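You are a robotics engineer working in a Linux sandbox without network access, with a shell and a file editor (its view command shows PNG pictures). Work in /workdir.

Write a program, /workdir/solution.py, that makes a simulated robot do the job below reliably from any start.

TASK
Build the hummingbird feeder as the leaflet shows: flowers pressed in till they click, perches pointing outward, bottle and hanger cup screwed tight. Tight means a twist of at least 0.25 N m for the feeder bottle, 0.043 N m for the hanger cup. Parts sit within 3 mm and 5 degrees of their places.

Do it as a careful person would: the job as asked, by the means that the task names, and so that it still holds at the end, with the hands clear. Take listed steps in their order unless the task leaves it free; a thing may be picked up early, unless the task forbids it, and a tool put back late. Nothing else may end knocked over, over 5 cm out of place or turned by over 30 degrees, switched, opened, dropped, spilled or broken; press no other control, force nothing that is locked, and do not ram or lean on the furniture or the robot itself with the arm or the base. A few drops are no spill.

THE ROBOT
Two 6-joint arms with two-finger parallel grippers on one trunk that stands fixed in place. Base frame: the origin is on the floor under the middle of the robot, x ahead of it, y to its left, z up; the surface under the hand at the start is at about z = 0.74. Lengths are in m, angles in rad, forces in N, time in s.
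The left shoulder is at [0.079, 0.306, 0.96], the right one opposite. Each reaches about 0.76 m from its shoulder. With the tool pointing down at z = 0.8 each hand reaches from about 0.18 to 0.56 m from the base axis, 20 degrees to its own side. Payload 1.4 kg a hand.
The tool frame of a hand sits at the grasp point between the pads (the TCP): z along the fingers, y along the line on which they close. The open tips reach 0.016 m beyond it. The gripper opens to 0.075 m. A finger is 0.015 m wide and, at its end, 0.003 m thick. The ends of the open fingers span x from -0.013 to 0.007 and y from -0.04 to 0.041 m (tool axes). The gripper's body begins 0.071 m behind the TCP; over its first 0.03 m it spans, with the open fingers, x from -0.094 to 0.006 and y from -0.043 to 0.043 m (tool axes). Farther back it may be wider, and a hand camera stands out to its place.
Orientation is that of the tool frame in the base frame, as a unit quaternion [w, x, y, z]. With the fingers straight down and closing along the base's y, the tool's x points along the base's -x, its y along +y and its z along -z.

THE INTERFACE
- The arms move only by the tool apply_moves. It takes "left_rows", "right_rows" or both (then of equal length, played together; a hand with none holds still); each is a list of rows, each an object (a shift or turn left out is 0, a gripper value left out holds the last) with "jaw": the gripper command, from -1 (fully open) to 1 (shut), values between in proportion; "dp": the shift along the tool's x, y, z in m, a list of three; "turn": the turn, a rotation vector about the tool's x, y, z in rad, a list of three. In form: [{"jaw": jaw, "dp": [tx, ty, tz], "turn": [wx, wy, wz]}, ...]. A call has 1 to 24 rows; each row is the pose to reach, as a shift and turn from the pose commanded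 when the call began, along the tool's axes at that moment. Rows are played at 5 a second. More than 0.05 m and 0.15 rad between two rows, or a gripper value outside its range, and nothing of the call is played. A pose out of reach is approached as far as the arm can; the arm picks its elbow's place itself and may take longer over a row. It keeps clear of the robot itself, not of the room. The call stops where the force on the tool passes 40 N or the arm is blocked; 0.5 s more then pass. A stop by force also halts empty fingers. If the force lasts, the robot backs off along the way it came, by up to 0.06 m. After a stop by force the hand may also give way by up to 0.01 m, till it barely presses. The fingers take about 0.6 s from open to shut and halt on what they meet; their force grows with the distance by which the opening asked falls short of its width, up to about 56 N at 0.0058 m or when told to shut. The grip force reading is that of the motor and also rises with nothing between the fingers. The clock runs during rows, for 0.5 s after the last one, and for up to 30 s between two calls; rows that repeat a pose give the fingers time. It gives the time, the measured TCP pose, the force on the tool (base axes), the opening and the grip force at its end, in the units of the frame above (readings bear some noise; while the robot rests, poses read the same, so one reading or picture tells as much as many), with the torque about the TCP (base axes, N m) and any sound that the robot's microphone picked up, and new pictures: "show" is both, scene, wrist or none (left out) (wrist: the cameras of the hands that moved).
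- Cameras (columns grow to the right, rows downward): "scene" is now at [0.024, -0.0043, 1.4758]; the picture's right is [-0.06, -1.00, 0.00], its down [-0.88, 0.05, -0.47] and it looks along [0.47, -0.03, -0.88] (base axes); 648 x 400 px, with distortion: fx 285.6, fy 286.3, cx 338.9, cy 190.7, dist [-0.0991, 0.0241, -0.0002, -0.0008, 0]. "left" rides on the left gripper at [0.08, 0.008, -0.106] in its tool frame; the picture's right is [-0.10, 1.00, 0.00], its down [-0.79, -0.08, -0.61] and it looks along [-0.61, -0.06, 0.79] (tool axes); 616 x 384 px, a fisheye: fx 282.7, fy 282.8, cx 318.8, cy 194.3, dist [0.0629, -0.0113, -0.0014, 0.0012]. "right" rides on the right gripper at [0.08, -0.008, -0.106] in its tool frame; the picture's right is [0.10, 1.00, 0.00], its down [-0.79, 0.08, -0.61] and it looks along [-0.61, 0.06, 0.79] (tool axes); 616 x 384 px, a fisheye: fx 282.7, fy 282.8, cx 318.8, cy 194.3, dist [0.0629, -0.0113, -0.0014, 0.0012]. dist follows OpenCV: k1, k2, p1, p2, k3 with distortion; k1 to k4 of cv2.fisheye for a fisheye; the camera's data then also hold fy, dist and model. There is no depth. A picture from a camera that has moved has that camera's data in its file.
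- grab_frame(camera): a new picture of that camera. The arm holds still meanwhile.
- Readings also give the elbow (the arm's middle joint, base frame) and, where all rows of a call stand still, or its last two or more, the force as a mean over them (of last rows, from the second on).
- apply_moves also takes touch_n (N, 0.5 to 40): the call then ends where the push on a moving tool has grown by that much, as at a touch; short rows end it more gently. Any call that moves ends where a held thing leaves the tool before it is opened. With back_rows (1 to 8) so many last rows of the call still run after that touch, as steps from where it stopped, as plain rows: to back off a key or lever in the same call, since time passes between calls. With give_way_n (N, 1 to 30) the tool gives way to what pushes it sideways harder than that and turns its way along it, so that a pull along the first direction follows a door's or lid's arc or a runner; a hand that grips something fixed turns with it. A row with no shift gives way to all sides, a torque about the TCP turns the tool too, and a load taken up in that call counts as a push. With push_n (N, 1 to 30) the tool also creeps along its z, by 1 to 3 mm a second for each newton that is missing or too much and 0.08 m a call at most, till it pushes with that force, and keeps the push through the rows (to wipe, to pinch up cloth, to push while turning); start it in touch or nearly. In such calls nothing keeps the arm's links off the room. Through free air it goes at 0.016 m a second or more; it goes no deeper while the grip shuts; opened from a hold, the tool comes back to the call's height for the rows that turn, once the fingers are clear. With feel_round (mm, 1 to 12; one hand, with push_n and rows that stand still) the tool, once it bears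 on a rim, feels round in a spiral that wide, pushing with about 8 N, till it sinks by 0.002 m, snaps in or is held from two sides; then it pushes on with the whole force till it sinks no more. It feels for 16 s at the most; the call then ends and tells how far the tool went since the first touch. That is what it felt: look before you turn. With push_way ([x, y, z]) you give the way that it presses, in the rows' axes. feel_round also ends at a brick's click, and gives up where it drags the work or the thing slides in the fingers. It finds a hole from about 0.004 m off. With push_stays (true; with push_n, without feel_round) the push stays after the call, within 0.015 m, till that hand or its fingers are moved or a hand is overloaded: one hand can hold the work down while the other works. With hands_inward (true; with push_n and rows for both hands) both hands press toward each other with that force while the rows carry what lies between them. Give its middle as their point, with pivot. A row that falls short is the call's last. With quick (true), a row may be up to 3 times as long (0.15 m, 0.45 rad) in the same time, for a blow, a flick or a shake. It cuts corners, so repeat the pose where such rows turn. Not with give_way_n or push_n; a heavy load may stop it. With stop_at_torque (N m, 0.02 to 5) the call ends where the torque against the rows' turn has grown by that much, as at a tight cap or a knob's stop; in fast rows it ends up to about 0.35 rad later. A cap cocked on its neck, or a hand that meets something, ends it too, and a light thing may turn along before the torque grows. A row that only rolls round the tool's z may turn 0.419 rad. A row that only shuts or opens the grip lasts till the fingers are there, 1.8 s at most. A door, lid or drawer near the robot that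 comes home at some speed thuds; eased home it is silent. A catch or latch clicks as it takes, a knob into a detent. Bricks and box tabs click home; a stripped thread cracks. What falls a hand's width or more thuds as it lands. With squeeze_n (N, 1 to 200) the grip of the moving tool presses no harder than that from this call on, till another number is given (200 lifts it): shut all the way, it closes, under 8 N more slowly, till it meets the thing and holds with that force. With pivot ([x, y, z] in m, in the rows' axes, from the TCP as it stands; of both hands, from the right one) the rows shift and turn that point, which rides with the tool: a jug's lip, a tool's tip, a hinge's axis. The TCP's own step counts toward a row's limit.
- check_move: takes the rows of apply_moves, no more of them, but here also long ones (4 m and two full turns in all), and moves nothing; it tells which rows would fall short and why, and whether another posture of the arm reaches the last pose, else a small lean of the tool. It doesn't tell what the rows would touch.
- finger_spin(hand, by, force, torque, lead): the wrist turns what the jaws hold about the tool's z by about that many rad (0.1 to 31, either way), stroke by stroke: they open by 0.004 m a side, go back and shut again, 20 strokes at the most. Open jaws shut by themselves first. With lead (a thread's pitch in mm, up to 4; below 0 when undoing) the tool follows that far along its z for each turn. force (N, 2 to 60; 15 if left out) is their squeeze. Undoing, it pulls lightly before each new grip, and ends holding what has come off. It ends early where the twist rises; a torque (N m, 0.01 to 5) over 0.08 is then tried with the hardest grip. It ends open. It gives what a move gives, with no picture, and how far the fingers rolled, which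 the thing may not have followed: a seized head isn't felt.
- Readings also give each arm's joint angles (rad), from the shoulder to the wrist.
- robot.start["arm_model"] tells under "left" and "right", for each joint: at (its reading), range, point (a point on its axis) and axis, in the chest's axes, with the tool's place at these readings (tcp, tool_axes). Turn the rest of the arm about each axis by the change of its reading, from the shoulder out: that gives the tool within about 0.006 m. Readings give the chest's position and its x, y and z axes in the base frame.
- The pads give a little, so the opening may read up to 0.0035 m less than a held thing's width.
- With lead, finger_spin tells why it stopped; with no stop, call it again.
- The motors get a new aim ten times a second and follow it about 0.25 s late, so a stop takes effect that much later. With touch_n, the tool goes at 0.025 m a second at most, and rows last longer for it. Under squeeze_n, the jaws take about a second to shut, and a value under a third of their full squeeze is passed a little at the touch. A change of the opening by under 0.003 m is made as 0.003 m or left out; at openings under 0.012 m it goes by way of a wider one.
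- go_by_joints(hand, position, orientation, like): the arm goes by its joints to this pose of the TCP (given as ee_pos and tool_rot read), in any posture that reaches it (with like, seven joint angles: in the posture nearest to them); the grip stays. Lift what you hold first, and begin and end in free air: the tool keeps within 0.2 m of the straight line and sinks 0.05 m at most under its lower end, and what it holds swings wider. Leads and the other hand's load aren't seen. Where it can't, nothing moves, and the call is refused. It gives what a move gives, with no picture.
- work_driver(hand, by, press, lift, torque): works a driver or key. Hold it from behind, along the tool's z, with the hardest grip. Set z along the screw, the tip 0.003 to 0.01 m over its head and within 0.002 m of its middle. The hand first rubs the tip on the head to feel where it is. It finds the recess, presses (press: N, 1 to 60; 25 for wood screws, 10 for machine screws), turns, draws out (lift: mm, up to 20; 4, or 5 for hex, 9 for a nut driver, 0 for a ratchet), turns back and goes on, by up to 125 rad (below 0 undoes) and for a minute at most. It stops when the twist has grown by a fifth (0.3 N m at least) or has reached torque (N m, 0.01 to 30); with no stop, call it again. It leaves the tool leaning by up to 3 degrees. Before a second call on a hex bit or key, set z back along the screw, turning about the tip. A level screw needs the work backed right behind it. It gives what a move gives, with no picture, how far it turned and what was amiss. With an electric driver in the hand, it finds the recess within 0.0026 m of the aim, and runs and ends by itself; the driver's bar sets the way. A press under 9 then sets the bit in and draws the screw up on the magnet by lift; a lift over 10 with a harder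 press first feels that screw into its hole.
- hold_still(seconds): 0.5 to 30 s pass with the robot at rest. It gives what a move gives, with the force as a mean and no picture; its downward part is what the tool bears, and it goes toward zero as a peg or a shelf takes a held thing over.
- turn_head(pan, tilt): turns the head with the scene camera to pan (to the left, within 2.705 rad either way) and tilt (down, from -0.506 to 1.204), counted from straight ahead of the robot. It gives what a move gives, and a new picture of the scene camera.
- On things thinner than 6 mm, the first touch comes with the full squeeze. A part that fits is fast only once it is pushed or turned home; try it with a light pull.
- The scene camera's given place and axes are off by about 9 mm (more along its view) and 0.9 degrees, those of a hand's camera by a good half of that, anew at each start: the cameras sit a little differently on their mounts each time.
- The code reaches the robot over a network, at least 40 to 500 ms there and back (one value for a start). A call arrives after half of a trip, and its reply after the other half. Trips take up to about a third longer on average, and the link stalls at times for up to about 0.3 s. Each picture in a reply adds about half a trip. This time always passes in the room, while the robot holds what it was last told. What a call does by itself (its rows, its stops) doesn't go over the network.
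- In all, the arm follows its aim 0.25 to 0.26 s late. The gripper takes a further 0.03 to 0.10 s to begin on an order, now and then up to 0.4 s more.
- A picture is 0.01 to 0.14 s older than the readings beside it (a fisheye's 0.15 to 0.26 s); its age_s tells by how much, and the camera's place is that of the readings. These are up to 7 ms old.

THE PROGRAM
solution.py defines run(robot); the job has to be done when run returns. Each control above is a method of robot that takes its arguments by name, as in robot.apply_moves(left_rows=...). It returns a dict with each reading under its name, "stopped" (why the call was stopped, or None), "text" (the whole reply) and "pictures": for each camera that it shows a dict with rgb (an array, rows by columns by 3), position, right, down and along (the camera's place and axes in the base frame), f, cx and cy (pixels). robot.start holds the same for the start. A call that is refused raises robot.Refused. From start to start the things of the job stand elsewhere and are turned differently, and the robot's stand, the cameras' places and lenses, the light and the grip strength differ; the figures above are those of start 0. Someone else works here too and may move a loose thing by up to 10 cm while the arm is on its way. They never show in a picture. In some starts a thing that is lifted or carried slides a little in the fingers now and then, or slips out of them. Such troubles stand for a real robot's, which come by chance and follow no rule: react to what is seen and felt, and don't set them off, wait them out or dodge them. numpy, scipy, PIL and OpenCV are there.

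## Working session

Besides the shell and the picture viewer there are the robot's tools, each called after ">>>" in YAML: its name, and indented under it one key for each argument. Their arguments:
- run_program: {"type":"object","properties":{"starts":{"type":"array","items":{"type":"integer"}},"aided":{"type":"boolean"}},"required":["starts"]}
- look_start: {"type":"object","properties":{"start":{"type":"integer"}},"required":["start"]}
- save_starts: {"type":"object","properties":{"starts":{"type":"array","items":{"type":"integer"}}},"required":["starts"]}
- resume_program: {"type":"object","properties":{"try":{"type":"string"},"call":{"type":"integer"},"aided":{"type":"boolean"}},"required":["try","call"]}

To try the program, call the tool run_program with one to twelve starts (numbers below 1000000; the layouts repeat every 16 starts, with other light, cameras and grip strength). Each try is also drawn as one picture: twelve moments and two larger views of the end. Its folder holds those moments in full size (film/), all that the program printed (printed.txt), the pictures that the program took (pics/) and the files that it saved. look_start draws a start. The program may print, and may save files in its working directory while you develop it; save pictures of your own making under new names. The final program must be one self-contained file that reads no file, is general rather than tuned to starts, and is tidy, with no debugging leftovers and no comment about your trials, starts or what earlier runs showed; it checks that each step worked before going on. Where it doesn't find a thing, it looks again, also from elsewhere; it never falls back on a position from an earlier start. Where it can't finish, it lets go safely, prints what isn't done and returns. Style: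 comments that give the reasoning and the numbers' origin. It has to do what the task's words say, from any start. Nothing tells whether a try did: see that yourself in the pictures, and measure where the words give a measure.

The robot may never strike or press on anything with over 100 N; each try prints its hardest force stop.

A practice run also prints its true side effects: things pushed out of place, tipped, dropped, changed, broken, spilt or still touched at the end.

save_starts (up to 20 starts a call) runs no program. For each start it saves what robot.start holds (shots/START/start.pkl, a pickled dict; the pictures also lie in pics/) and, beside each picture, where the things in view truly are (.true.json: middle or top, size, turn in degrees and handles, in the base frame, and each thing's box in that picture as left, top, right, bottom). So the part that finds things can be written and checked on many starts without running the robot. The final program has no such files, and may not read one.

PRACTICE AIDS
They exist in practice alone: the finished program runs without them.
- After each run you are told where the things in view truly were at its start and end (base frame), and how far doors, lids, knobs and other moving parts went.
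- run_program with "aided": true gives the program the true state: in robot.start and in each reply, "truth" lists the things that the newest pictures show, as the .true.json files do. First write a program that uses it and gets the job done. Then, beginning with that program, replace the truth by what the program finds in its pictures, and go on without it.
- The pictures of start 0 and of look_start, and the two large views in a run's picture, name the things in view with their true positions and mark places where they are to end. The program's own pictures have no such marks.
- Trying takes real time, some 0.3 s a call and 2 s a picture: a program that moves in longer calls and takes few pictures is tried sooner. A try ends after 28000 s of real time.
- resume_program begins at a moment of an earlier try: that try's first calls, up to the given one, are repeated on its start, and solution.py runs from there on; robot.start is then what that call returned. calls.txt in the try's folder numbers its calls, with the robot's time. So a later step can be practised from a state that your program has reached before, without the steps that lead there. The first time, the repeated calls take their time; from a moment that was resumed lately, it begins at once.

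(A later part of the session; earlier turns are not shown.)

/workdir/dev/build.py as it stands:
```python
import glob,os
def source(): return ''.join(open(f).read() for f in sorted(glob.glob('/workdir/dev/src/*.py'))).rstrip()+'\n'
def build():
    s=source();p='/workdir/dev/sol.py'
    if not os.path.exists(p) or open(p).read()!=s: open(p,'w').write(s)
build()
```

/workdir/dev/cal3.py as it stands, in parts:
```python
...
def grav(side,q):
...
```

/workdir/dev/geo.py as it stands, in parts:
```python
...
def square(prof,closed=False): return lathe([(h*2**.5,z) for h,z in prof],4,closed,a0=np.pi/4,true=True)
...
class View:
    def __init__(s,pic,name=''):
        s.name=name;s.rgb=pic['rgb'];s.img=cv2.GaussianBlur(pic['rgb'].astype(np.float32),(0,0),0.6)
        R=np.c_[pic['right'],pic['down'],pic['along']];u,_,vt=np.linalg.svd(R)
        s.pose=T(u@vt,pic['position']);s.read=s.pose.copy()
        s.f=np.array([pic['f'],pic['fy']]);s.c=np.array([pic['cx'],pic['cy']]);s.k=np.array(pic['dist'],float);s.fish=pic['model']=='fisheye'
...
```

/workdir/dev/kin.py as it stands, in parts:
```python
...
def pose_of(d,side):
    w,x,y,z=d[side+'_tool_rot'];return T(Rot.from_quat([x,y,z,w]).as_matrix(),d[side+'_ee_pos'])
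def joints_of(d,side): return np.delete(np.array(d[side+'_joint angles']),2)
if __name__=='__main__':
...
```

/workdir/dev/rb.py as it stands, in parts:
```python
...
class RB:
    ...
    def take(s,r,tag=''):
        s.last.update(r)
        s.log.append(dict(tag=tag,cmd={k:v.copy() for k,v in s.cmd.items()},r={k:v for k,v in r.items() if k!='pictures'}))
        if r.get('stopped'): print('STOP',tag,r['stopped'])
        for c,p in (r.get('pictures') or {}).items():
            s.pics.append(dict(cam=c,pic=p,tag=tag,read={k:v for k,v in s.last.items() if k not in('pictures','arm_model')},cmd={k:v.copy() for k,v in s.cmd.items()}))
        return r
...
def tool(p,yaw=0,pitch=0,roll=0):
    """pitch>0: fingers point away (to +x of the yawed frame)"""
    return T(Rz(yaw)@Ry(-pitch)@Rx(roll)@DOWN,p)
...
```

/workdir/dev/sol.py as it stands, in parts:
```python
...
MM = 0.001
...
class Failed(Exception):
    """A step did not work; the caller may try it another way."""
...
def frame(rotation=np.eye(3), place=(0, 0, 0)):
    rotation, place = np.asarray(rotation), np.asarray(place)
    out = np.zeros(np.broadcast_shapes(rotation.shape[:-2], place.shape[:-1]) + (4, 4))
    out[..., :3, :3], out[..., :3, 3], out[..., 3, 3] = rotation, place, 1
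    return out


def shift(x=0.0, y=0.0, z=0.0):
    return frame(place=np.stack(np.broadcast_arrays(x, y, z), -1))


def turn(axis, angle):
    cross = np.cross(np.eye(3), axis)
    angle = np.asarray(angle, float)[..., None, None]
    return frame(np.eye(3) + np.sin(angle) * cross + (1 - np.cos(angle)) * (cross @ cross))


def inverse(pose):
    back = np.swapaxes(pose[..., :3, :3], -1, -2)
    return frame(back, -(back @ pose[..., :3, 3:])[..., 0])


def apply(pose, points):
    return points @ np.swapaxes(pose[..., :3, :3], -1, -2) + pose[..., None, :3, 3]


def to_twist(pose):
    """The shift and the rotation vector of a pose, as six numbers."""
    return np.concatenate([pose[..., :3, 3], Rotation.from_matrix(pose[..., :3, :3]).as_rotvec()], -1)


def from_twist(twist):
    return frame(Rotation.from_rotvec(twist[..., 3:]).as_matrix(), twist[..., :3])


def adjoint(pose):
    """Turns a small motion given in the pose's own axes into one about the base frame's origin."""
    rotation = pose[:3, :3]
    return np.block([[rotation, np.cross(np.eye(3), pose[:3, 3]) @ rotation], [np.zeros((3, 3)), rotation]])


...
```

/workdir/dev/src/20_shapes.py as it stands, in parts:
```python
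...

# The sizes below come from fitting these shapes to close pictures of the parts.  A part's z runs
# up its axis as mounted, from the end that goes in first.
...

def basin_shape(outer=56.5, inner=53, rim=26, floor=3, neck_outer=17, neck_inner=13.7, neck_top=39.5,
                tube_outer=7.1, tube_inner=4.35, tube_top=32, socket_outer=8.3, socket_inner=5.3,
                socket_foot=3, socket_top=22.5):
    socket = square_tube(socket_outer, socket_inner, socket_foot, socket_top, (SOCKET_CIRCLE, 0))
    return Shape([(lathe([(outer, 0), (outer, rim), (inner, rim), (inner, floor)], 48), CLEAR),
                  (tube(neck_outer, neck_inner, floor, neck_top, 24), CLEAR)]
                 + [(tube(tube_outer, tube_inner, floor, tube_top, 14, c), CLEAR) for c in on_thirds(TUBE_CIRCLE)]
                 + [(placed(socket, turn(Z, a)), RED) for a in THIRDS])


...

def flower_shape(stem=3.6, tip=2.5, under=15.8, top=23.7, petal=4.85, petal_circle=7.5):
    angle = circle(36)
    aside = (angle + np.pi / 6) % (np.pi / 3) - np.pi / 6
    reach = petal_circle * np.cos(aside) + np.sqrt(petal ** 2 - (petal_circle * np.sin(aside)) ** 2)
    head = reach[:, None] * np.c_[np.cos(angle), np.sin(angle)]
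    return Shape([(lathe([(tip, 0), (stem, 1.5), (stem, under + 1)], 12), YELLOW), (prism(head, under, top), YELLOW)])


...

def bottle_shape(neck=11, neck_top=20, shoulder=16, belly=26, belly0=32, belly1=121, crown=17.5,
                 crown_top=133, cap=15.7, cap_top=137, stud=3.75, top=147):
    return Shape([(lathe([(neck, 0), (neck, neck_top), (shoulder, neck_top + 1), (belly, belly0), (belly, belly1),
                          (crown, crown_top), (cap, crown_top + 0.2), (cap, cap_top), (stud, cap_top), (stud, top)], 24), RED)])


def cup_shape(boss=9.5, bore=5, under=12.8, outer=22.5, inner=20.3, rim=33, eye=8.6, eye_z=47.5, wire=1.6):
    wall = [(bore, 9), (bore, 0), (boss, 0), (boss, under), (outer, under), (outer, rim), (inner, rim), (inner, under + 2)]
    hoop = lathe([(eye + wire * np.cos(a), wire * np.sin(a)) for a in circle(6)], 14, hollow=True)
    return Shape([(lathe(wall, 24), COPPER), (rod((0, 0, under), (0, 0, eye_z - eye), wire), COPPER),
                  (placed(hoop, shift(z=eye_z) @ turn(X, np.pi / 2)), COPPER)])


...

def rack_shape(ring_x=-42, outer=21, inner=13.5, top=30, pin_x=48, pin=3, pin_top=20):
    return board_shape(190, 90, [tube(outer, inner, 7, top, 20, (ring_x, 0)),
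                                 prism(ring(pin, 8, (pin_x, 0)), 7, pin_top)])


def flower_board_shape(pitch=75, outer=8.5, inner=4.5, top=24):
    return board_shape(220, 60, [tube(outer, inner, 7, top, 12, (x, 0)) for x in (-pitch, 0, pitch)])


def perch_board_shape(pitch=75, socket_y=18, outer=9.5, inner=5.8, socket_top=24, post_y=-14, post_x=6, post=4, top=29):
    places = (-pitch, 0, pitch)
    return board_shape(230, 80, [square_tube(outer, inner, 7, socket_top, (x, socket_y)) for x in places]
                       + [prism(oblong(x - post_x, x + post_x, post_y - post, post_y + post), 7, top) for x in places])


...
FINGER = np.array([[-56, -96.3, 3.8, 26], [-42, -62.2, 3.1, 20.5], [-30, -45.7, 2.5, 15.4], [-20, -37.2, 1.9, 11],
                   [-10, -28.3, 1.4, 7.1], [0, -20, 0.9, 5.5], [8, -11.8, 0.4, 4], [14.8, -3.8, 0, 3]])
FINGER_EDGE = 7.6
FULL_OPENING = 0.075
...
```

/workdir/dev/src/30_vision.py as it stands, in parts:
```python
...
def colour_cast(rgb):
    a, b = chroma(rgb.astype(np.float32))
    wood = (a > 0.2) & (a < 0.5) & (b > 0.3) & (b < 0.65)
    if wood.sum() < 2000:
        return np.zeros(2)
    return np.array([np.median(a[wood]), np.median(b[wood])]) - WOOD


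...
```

View /workdir/tmp/bottle.png

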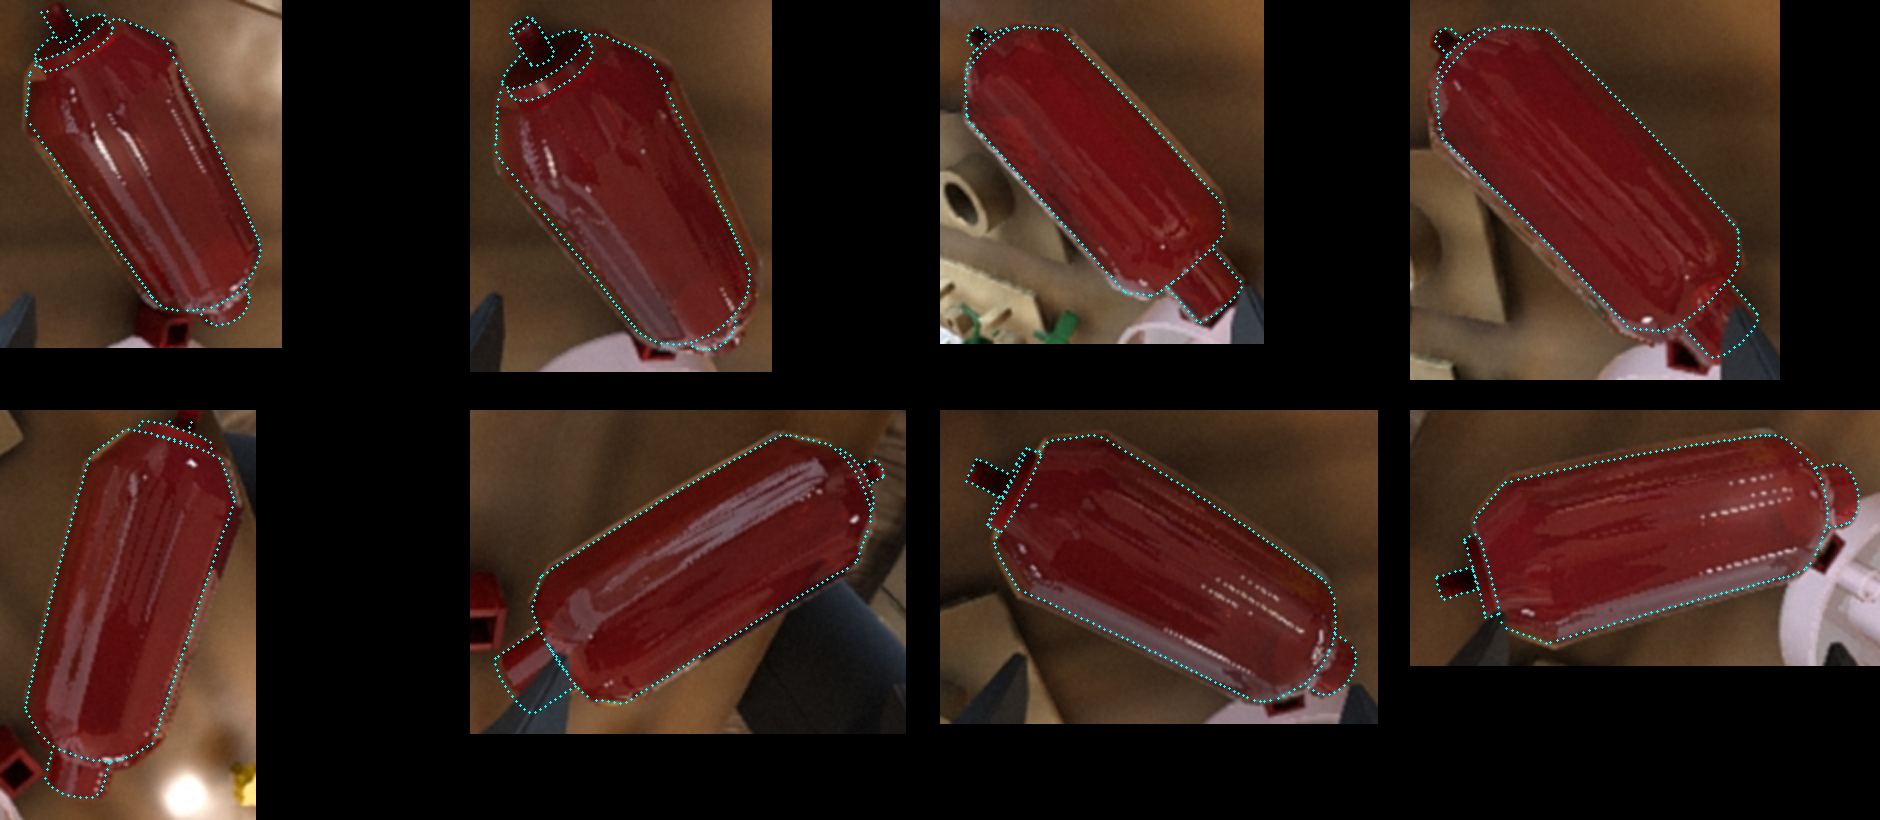

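```bash
cd /workdir/dev/src; python - <<'E'
s=open('20_shapes.py').read()
def sub(a,b):
    global s;assert a in s,a;s=s.replace(a,b)
sub("""outer=56.5, inner=53, rim=26, floor=3, neck_outer=17, neck_inner=13.7, neck_top=39.5,
                tube_outer=7.1, tube_inner=4.35, tube_top=32, socket_outer=8.3, socket_inner=5.3,
                socket_foot=3, socket_top=22.5""","""outer=56.6, inner=53.1, foot=3, rim=26, floor=4.7, neck_outer=17.2, neck_inner=13.6, neck_top=38.6,
                tube_outer=7.2, tube_inner=4.3, tube_top=32.2, socket_outer=8.3, socket_inner=5.3,
                socket_foot=0.9, socket_top=22.2""")
sub("[(outer, 0), (outer, rim)","[(outer, foot), (outer, rim)")
sub("stem=3.6, tip=2.5, under=15.8, top=23.7, petal=4.85, petal_circle=7.5","stem=3.7, tip=2.3, under=15.7, top=23.5, petal=4.95, petal_circle=7.5")
sub("""neck=11, neck_top=20, shoulder=16, belly=26, belly0=32, belly1=121, crown=17.5,
                 crown_top=133, cap=15.7, cap_top=137, stud=3.75, top=147""","""neck=11.5, neck_top=19.3, shoulder=18.6, belly=25.5, belly0=28.2, belly1=120.3, crown=17,
                 crown_top=131.6, cap=12.7, cap_top=136, stud=3.5, top=147""")
sub("boss=9.5, bore=5, under=12.8, outer=22.5, inner=20.3, rim=33, eye=8.6, eye_z=47.5","boss=9.4, bore=5.2, under=12.9, outer=22.6, inner=20.3, rim=32.8, eye=8.6, eye_z=47")
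sub("ring_x=-42, outer=21, inner=13.5, top=30, pin_x=48, pin=3, pin_top=20","ring_x=-46, outer=22.2, inner=14.4, top=29.6, pin_x=48, pin=2.5, pin_top=21")
sub("pitch=75, outer=8.5, inner=4.5, top=24","pitch=77, outer=9.2, inner=4.6, top=23")
sub("pitch=75, socket_y=18, outer=9.5, inner=5.8, socket_top=24, post_y=-14","pitch=76.6, socket_y=18.2, outer=10, inner=5.9, socket_top=23.8, post_y=-16.3")
sub("post=4, top=29","post=3.9, top=28.6")
open('20_shapes.py','w').write(s)
E
cat > 40_belief.py <<'E'
# ---------------------------------------------------------------- the estimate

class Belief:
    """The joint covariance of all estimated quantities."""

    def __init__(self):
        self.nodes, self.covariance = [], np.zeros((0, 0))

    def add(self, node, size):
        start = len(self.covariance)
        self.covariance = np.pad(self.covariance, (0, size))
        self.nodes.append(node)
        return slice(start, start + size)

    def step(self, normal, gradient):
        """One Gauss-Newton step of the iterated Kalman update; gives the covariance that it would leave."""
        drift = np.concatenate([node.drift() for node in self.nodes])
        after = np.linalg.solve(np.eye(len(drift)) + self.covariance @ normal, self.covariance)
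        change = after @ (gradient + normal @ drift) - drift
        for node in self.nodes:
            node.step(change[node.slot])
        return (after + after.T) / 2

    def accept(self, covariance):
        self.covariance = covariance
        for node in self.nodes:
            node.prior = node.value


def spread(lengths, angles):
    return np.r_[np.broadcast_to(lengths, 3), np.broadcast_to(angles, 3)]


class Node:
    """A frame whose pose in its parent frame is estimated."""

    def __init__(self, belief, parent, value, deviation):
        self.belief, self.slot = belief, belief.add(self, len(deviation))
        self.reset(parent, value, deviation)

    def reset(self, parent, value, deviation):
        self.parent, self.value, self.prior = parent, value, value
        self.belief.covariance[self.slot] = self.belief.covariance[:, self.slot] = 0
        self.loosen(deviation)

    def loosen(self, deviation):
        self.belief.covariance[self.slot, self.slot] += np.diag(np.square(deviation))

    def pose(self):
        return self.value if self.parent is None else self.parent.pose() @ self.value

    def motions(self):
        return adjoint(self.pose())

    def jacobian(self):
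        """How the frame moves (about the base frame's origin) with each estimated quantity."""
        out = np.zeros((6, len(self.belief.covariance))) if self.parent is None else self.parent.jacobian()
        out[:, self.slot] += self.motions()
        return out

    def drift(self):
        return to_twist(inverse(self.prior) @ self.value)

    def step(self, change):
        self.value = self.value @ from_twist(change)


E
cat > 50_arm.py <<'E'
# ---------------------------------------------------------------- the arms

# Link lengths and joint ranges are those of robot.start["arm_model"], without its dummy third joint.
UPPER_ARM, FOREARM, WRIST, TOOL = 0.264, (0.245, 0.06), 0.074, (0.044, 0.1663)
LOWEST = np.array([-2.583, -1.536, 0.035, -1.536, 0.035, -2.059])
HIGHEST = np.array([3.019, 2.059, 3.054, 1.536, 3.107, 2.059])
# From the readings while pressing on the table: each joint's spring (N m / rad), and how far it stays
# behind its aim through friction (rad).
STIFFNESS = np.array([80, 80, 80, 10, 10, 10.0])
FRICTION = np.array([4, 12, 12, 6.5, 6, 6.5]) * 1e-3
PLAY = 0.003  # half the first joint's backlash; gravity keeps the others' to one side
# Rough link masses (link, centre, kg): only the trend of the sag matters, its size is estimated.
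MASSES = ((1, (0, 0, 0.13), 1.2), (2, (0.12, 0, 0.05), 0.9), (3, (0.05, 0, 0.03), 0.45), (4, (0, 0, 0), 0.35),
          (5, (-0.03, 0, -0.1), 0.8))
DOWN = turn(Y, np.pi)
# What the error model leaves unexplained at one posture.
WOBBLE = spread(0.7 * MM, 0.004)


def link_frames(sign, q):
    """The six link frames (the last is the tool's) over the arm's foot; sign is 1 for the right arm."""
    q = np.moveaxis(q, -1, 0)
    steps = (shift(z=0.04) @ turn(Z, sign * q[0]), shift(0.02) @ turn(Y, q[1]),
             shift(z=UPPER_ARM) @ turn(Y, q[2] - np.pi / 2), shift(FOREARM[0], 0, FOREARM[1]) @ turn(Y, q[3]),
             shift(WRIST) @ turn(Z, sign * (np.pi / 2 - q[4])),
             turn(X, sign * q[5]) @ turn(Y, np.pi / 2) @ shift(TOOL[0], 0, TOOL[1]))
    frames = [steps[0]]
    for step in steps[1:]:
        frames.append(frames[-1] @ step)
    return np.stack(frames, -3)


def joint_motions(sign, frames):
    """For each joint the motion that one rad gives (..., 6 components, 6 joints), about the frames' origin."""
    axes = np.stack([sign * frames[..., 0, :3, 2], frames[..., 1, :3, 1], frames[..., 2, :3, 1], frames[..., 3, :3, 1],
                     -sign * frames[..., 4, :3, 2], sign * frames[..., 4, :3, 0]], -2)
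    return np.swapaxes(np.concatenate([np.cross(frames[..., [0, 1, 2, 3, 4, 4], :3, 3], axes), axes], -1), -1, -2)


def joints_for(sign, pose):
    """Inverse kinematics, elbow up; NaN where the arm is too short."""
    wrist = apply(pose, np.array([-TOOL[0], 0, -TOOL[1]]))[..., 0, :]
    swing = np.arctan2(wrist[..., 1], wrist[..., 0])
    local = turn(Z, -swing) @ pose
    yaw, pitch = np.arcsin(np.clip(local[..., 1, 2], -1, 1)), np.arctan2(-local[..., 2, 2], local[..., 0, 2])
    out = np.hypot(wrist[..., 0], wrist[..., 1]) - 0.02 - WRIST * np.cos(pitch)
    up = wrist[..., 2] - 0.04 + WRIST * np.sin(pitch)
    span, fore = np.hypot(out, up), np.hypot(*FOREARM)
    with np.errstate(invalid="ignore"):
        shoulder = np.arctan2(out, up) - np.arccos((UPPER_ARM ** 2 + span ** 2 - fore ** 2) / (2 * UPPER_ARM * span))
        elbow = np.arccos((span ** 2 - UPPER_ARM ** 2 - fore ** 2) / (2 * UPPER_ARM * fore))
    elbow = elbow + np.arctan2(FOREARM[1], FOREARM[0])
    roll = turn(Z, -yaw) @ turn(Y, -pitch) @ local
    return np.stack([sign * swing, shoulder, elbow, (pitch - shoulder - elbow + 1.5 * np.pi) % (2 * np.pi) - np.pi,
                     np.pi / 2 - sign * yaw, sign * np.arctan2(roll[..., 2, 1], roll[..., 1, 1])], -1)


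def leeway(q):
    """How far (rad) a posture is from a joint's end, a straight elbow or the wrist's gimbal lock."""
    low, high = LOWEST + [0, 0, 0.45, 0, 0.15, 0], HIGHEST - [0, 0, 0, 0, 0.15, 0]
    return np.nan_to_num(np.minimum(q - low, high - q).min(-1), nan=-9)


class Joints(Node):
    """The chain from foot to tool.  Estimated for each joint: offset, sag under load, backlash."""

    def __init__(self, belief, foot, sign):
        super().__init__(belief, foot, np.zeros(19), np.r_[[0.03] * 6, [0.005] * 12, PLAY])
        self.sign, self.read, self.play, self.known = sign, np.zeros(6), 0.0, (None, None, None, None)

    def causes(self, q):
        """(..., 6, 19): what each estimated quantity adds to each joint's angle at these readings."""
        frames = link_frames(self.sign, q)
        motions, load = joint_motions(self.sign, frames), np.zeros(q.shape)
        for link, centre, mass in MASSES:
            place = apply(frames[..., link, :, :], np.array(centre))[..., 0, :]
            rise = motions[..., 2, :] + motions[..., 3, :] * place[..., 1:2] - motions[..., 4, :] * place[..., :1]
            load -= 9.8 * mass * rise * (np.arange(6) <= link)
        eye = np.eye(6) + 0 * q[..., None]
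        return np.concatenate([eye, eye * load[..., None], eye * np.tanh(load / 0.05)[..., None],
                               -eye[..., :1] * self.play_at(q)[..., None, None]], -1)

    def play_at(self, q):
        return np.clip(self.play + (q[..., 0] - self.read[0]) / PLAY, -1, 1)

    def frames(self, q):
        return self.parent.pose() @ link_frames(self.sign, q + self.causes(q) @ self.value)

    def pose(self):
        inputs = (self.read, self.value, self.parent.value)
        if any(new is not old for new, old in zip(inputs, self.known)):
            self.known = inputs + (self.frames(self.read)[5],)
        return self.known[3]

    def motions(self):
        return joint_motions(self.sign, self.frames(self.read)) @ self.causes(self.read)

    def drift(self):
        return self.value - self.prior

    def step(self, change):
        self.value = self.value + change


def camera_pose(picture):
    u, _, v = np.linalg.svd(np.c_[picture["right"], picture["down"], picture["along"]])
    return frame(u @ v, picture["position"])


def eased(count):
    t = np.arange(1, count + 1) / count
    return t * t * (3 - 2 * t)


class Arm:
    """One arm: where its hand truly is, and moves that allow for its soft, sticky joints."""

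    def __init__(self, robot, belief, side):
        self.robot, self.side, self.sign = robot, side, 1 if side == "right" else -1
        self.origin = shift(0.06, -0.3 * self.sign, 0.92)
        self.foot = Node(belief, None, self.origin, spread(2 * MM, (0.012, 0.02, 0.001)))
        self.joints = Joints(belief, self.foot, self.sign)
        self.hand = Node(belief, self.joints, np.eye(4), WOBBLE)
        self.held, self.heard, self.jaw = None, "", FULL_OPENING
        self.note(robot.start)
        self.aim = self.q
        picture = robot.start["pictures"][side]
        self.camera = Node(belief, self.hand, inverse(self.read_pose(self.q)) @ camera_pose(picture),
                           spread((4 * MM, 4 * MM, 10 * MM), 0.01))
        self.cast = colour_cast(picture["rgb"])

    @property
    def q(self):
        return self.joints.read

    def pose(self):
        return self.hand.pose()

    def read_pose(self, q):
        return self.origin @ link_frames(self.sign, q)[..., 5, :, :]

    def note(self, reply):
        """Take in a reply's readings.  The position is the steadiest of them, so it refines the angles."""
        q = np.delete(reply[self.side + "_joint angles"], 2)
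        told = frame(Rotation.from_quat(np.roll(reply[self.side + "_tool_rot"], -1)).as_matrix(), reply[self.side + "_ee_pos"])
        frames = self.origin @ link_frames(self.sign, q)
        weights = 1 / spread(0.12 * MM, 0.001)
        rows = weights[:, None] * (adjoint(inverse(frames[5])) @ joint_motions(self.sign, frames))
        q = q + np.linalg.solve(rows.T @ rows + np.eye(6) / 0.0006 ** 2, rows.T @ (weights * to_twist(inverse(frames[5]) @ told)))
        # The unexplained error belongs to a posture: it fades as the arm moves on, and a new one comes.
        keep = np.exp(-abs(q - self.q).max() / 0.4)
        covariance = self.hand.belief.covariance
        covariance[self.hand.slot] *= keep
        covariance[:, self.hand.slot] *= keep
        self.hand.loosen(WOBBLE * np.sqrt(1.03 - keep ** 2))
        self.hand.value = self.hand.prior = from_twist(keep * to_twist(self.hand.value))
        self.joints.play, self.joints.read = self.joints.play_at(q), q
        self.width = reply[self.side + "_width"]
        self.heard += reply.get("text", "")

    def solve(self, poses):
        """The readings at which the hand truly has these poses."""
        true = joints_for(self.sign, inverse(self.foot.pose()) @ poses)
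        q = true - self.joints.value[:6]
        good = leeway(q) > -0.1
        for _ in range(2):
            q[good] = true[good] - self.joints.causes(q[good]) @ self.joints.value
        return q

    def solve_near(self, poses):
        """The same close to the present posture, where the hand's present error holds too."""
        return self.solve(poses @ inverse(self.hand.value))

    def play(self, aims, **options):
        """Send the joints' aims as rows.  Raises Failed if the robot stops on the way."""
        for some in np.array_split(aims, (len(aims) + 19) // 20):
            twists = to_twist(inverse(self.read_pose(self.aim)) @ self.read_pose(some))
            rows = [{"dp": t[:3].tolist(), "turn": t[3:].tolist(), "jaw": 1 - 2 * self.jaw / FULL_OPENING} for t in twists]
            reply = self.robot.apply_moves(**{self.side + "_rows": rows}, **options)
            self.note(reply)
            self.aim = some[-1]
            if reply["stopped"]:
                self.take_aim()
                raise Failed(f"the {self.side} arm stopped: {reply['stopped']}")

    def take_aim(self):
        """After a stop the robot's commanded pose is unknown: command the present one outright."""
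        self.aim = self.q
        pose = self.read_pose(self.q)
        try:
            self.note(self.robot.go_by_joints(
                hand=self.side, position=pose[:3, 3].tolist(), like=np.insert(self.q, 2, 0).tolist(),
                orientation=np.roll(Rotation.from_matrix(pose[:3, :3]).as_quat(), 1).tolist()))
        except self.robot.Refused:
            pass

    def spaced(self, aims):
        """The aims, with more between them wherever a step would pass a row's limits (0.05 m, 0.15 rad)."""
        out, last = [], self.aim
        for aim in aims:
            step = to_twist(inverse(self.read_pose(last)) @ self.read_pose(aim))
            count = int(max(np.linalg.norm(step[:3]) / 0.044, np.linalg.norm(step[3:]) / 0.135)) + 1
            out += list(np.linspace(last, aim, count + 1)[1:])
            last = aim
        return np.array(out)

    def follow(self, postures, load=0.0):
        """Go through these postures, each joint's aim leading by its friction in the way that it moves."""
        lead, last, aims = np.clip((self.aim - load - self.q) / FRICTION, -1, 1), self.q, []
        for q in postures:
            lead = np.clip(lead + (q - last) / 0.001, -1, 1)
            aims.append(q + lead * FRICTION + load)
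            last = q
        self.play(self.spaced(aims + aims[-1:]))

    def travel(self, corners):
        """Straight in joint space from corner to corner, slowing at each so that the lag cuts none."""
        postures, last = [], self.q
        for q in corners:
            poses = self.read_pose(np.linspace(last, q, 9))
            steps = to_twist(inverse(poses[:-1]) @ poses[1:])
            count = 12 * max(np.linalg.norm(steps[:, :3], axis=1).max() / 0.04, np.linalg.norm(steps[:, 3:], axis=1).max() / 0.13)
            postures += list(last + eased(int(count) + 2)[:, None] * (q - last))
            last = q
        self.follow(postures)

    def line_to(self, pose, count):
        start = self.pose()
        return self.solve_near(start @ from_twist(eased(count)[:, None] * to_twist(inverse(start) @ pose)))

    def glide(self, pose, pace=0.008):
        """In a straight line, at about that many m a row."""
        step = to_twist(inverse(self.pose()) @ pose)
        postures = self.line_to(pose, int(max(np.linalg.norm(step[:3]) / pace, np.linalg.norm(step[3:]) / 0.07)) + 2)
        if leeway(postures).min() < -0.02:
            raise Failed(f"the {self.side} arm cannot reach that far")
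        self.follow(postures)

    def set_jaw(self, opening, **options):
        self.jaw = float(np.clip(opening, 0, FULL_OPENING))
        self.play(self.aim[None], **options)

    def view(self):
        return View(self.robot.grab_frame(camera=self.side)["pictures"][self.side], self.camera, self.cast)


def finger_spheres():
    """(x, y from the pad's plane, z, radius) of spheres that fill one finger."""
    out = []
    for z in (14, 11, 8, 4, 0, -5, -10, -16, -23, -31, -41, -53):
        x, inner, outer = (np.interp(z, FINGER[:, 0], FINGER[:, k]) for k in (1, 2, 3))
        r = (outer - inner) / 2
        count = int((FINGER_EDGE - x - 2 * r) / max(1.6 * r, 3.2)) + 2
        out += [(along, inner + r, z, r) for along in np.linspace(x + r, FINGER_EDGE - r, count)]
    return np.array(out) * MM


FINGER_SPHERES = finger_spheres()
# Finger slide, roll housing and camera with its stalk (tool frame), and the links (link, x, z, radius), in mm.
BODY_SPHERES = np.array([(x, y, -84, 20) for x in (-80, -56, -32, -8) for y in (-30, 0, 30)]
                        + [(-44, 0, z, 37) for z in (-115, -145, -175, -200)]
                        + [(10, 0, -122, 16), (35, 0, -124, 14), (60, 0, -122, 14), (88, 0, -118, 27)]) * MM
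LINK_SPHERES = ([(1, 0, z, 50) for z in (130, 200, 264)] + [(2, x, 60, 42) for x in (40, 90, 140, 190, 245)]
                + [(3, 37, 20, 45), (3, 74, 35, 42)])


def hand_spheres(opening):
    finger = FINGER_SPHERES + [0, opening / 2, 0, 0]
    return np.vstack([finger, finger * [1, -1, 1, 1], BODY_SPHERES])


def arm_spheres(frames, opening):
    """Centres (..., n, 3) and radii of spheres round the whole arm."""
    hand = hand_spheres(opening)
    links = [apply(frames[..., link, :, :], np.array([x, 0, z]) * MM) for link, x, z, _ in LINK_SPHERES]
    return (np.concatenate([apply(frames[..., 5, :, :], hand[:, :3])] + links, -2),
            np.r_[hand[:, 3], [r * MM for *_, r in LINK_SPHERES]])


def gaps(centres, radii, other_centres, other_radii):
    """For each of the first spheres, the gap to the nearest of the others."""
    squares = (centres ** 2).sum(-1)[..., None] + (other_centres ** 2).sum(-1) - 2 * centres @ other_centres.T
    return (np.sqrt(np.maximum(squares, 0)) - other_radii).min(-1) - radii


E
cd /workdir; cat > /tmp/v.py <<'E'
import sys; sys.path.insert(0,'/workdir/dev')
import build, sol as S, kin, pickle, numpy as np
from cal3 import grav
np.set_printoptions(precision=4,suppress=True,linewidth=170)
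rng=np.random.default_rng(0);q=rng.uniform(-.5,.5,(5,6))+[0,.3,1.7,.5,1.5,0]
for side,s in kin.SG.items():
    M=S.shift(.06,-.3*s,.92)@S.link_frames(s,q)[:,5]
    print(abs(M-np.array([kin.fk(side,x) for x in q])).max(),abs(S.joints_for(s,S.link_frames(s,q)[:,5])-q).max())
    b=S.Belief();J=S.Joints(b,S.Node(b,None,np.eye(4),np.ones(6)),s);print(np.diag(J.causes(q[0])[:,6:12]),grav(side,q[0]))
# stiffness from the press experiment
d=pickle.load(open([__import__('glob').glob('/workdir/runs/008*/data.pkl')][0][0],'rb'));A=[];B=[]
for l in d['log']:
    if l['tag'].startswith('dz') or l['tag'].startswith('k'):
        q=kin.joints_of(l['r'],'left');qa=kin.ik('left',l['cmd']['left']);F=S.shift(.06,.3,.92)@S.link_frames(-1,q);f=np.array(l['r']['left_force']);m=np.array(l['r']['left_moment'])
        tau=-S.joint_motions(-1,F).T@np.r_[f,m+np.cross(F[5,:3,3],f)];A.append(qa-q);B.append(tau)
        if l['tag'] in('dz40','dz60','dz70'): print(qa-q,tau)
A,B=np.array(A),np.array(B);print((A*B).sum(0)/(A*A).sum(0))
print(len(S.FINGER_SPHERES))
E
python /tmp/v.py
```

```text
4.440892098500626e-16 2.4001112305540264
[ 0.      6.4533  5.8957  1.5157  0.0198 -0.0486] [ 0.      6.4533  5.8957  1.5157  0.0198 -0.0486]
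4.440892098500626e-16 2.4001112305540264
[ 0.      6.4533  5.8957  1.5157  0.0198 -0.0486] [ 0.      6.4533  5.8957  1.5157  0.0198 -0.0486]
nan
75/tmp/v.py:17: RuntimeWarning: invalid value encountered in scalar divide
  A,B=np.array(A),np.array(B);print((A*B).sum(0)/(A*A).sum(0))
```

```bash
cd /workdir; ls dev dev/src runs; wc -l dev/src/*.py; cat dev/src/10_frames.py
```

```text
dev:
__pycache__
build.py
cal1.py
cal2.py
cal3.py
dimfit.py
dims.py
dims2.py
geo.py
kin.py
kin0.py
lay.py
load.py
models.py
rb.py
sheet.py
sol.py
src

dev/src:
10_frames.py
20_shapes.py
30_vision.py
40_belief.py
50_arm.py

runs:
002_start8
003_start7
004_start7
005_start21
005_start5
006_start5
007_start5
008_start5
009_start16
009_start17
009_start18
009_start19
009_start20
009_start22
009_start24
009_start25
  104 dev/src/10_frames.py
  206 dev/src/20_shapes.py
  272 dev/src/30_vision.py
   67 dev/src/40_belief.py
  285 dev/src/50_arm.py
  934 total
"""Build the hummingbird feeder: cover, three flowers, three perches, bottle, hanger cup.

The arms' readings are off by millimetres and degrees, the fits are below a millimetre.  So every
part has a shape model whose outline is fitted to the hand cameras' pictures, and one Kalman filter
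estimates the parts' poses together with the errors of the arms and cameras.  Grasps, hand-overs
and paths are searched in that estimate.  Lengths are in m, except that shapes are drawn in mm.
"""
import cv2
import numpy as np
from scipy import fft, ndimage
from scipy.spatial import Delaunay, cKDTree
from scipy.spatial.transform import Rotation

MM = 0.001
DEG = np.pi / 180
TABLE = 0.74
X, Y, Z = np.eye(3)


class Failed(Exception):
    """A step did not work; the caller may try it another way."""


# ---------------------------------------------------------------- frames (4 x 4, or stacks of them)

def unit(v):
    return v / (np.linalg.norm(v, axis=-1, keepdims=True) + 1e-15)


def ramp(value, zero, one):
    return np.clip((value - zero) / (one - zero), 0, 1)


def frame(rotation=np.eye(3), place=(0, 0, 0)):
    rotation, place = np.asarray(rotation), np.asarray(place)
    out = np.zeros(np.broadcast_shapes(rotation.shape[:-2], place.shape[:-1]) + (4, 4))
    out[..., :3, :3], out[..., :3, 3], out[..., 3, 3] = rotation, place, 1
    return out


def shift(x=0.0, y=0.0, z=0.0):
    return frame(place=np.stack(np.broadcast_arrays(x, y, z), -1))


def turn(axis, angle):
    cross = np.cross(np.eye(3), axis)
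    angle = np.asarray(angle, float)[..., None, None]
    return frame(np.eye(3) + np.sin(angle) * cross + (1 - np.cos(angle)) * (cross @ cross))


def inverse(pose):
    back = np.swapaxes(pose[..., :3, :3], -1, -2)
    return frame(back, -(back @ pose[..., :3, 3:])[..., 0])


def apply(pose, points):
    return points @ np.swapaxes(pose[..., :3, :3], -1, -2) + pose[..., None, :3, 3]


def to_twist(pose):
    """The shift and the rotation vector of a pose, as six numbers."""
    return np.concatenate([pose[..., :3, 3], Rotation.from_matrix(pose[..., :3, :3]).as_rotvec()], -1)


def from_twist(twist):
    return frame(Rotation.from_rotvec(twist[..., 3:]).as_matrix(), twist[..., :3])


def adjoint(pose):
    """Turns a small motion given in the pose's own axes into one about the base frame's origin."""
    rotation = pose[:3, :3]
    return np.block([[rotation, np.cross(np.eye(3), pose[:3, 3]) @ rotation], [np.zeros((3, 3)), rotation]])


def angle_between(a, b):
    trace = (a[..., :3, :3] * b[..., :3, :3]).sum((-1, -2))
    return np.arccos(np.clip((trace - 1) / 2, -1, 1))


def facing(direction):
    """Frames whose z points along the given unit vectors."""
    direction = np.asarray(direction, float)
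    return turn(Z, np.arctan2(direction[..., 1], direction[..., 0])) @ turn(Y, np.arccos(direction[..., 2]))


def circle(count, period=2 * np.pi):
    return np.arange(count) * period / count


def combos(*stacks):
    """The product of one frame from each stack, for every choice."""
    out = np.eye(4)[None]
    for stack in stacks:
        out = (out[:, None] @ np.reshape(stack, (1, -1, 4, 4))).reshape(-1, 4, 4)
    return out


def all_turns(directions, rolls, period=2 * np.pi):
    """Evenly spread orientations: z along a Fibonacci spiral, with several rolls about it."""
    k = np.arange(directions)
    return combos(turn(Z, k * np.pi * (3 - 5 ** 0.5)) @ turn(Y, np.arccos(1 - 2 * k / (directions - 1))),
                  turn(Z, circle(rolls, period)))
```

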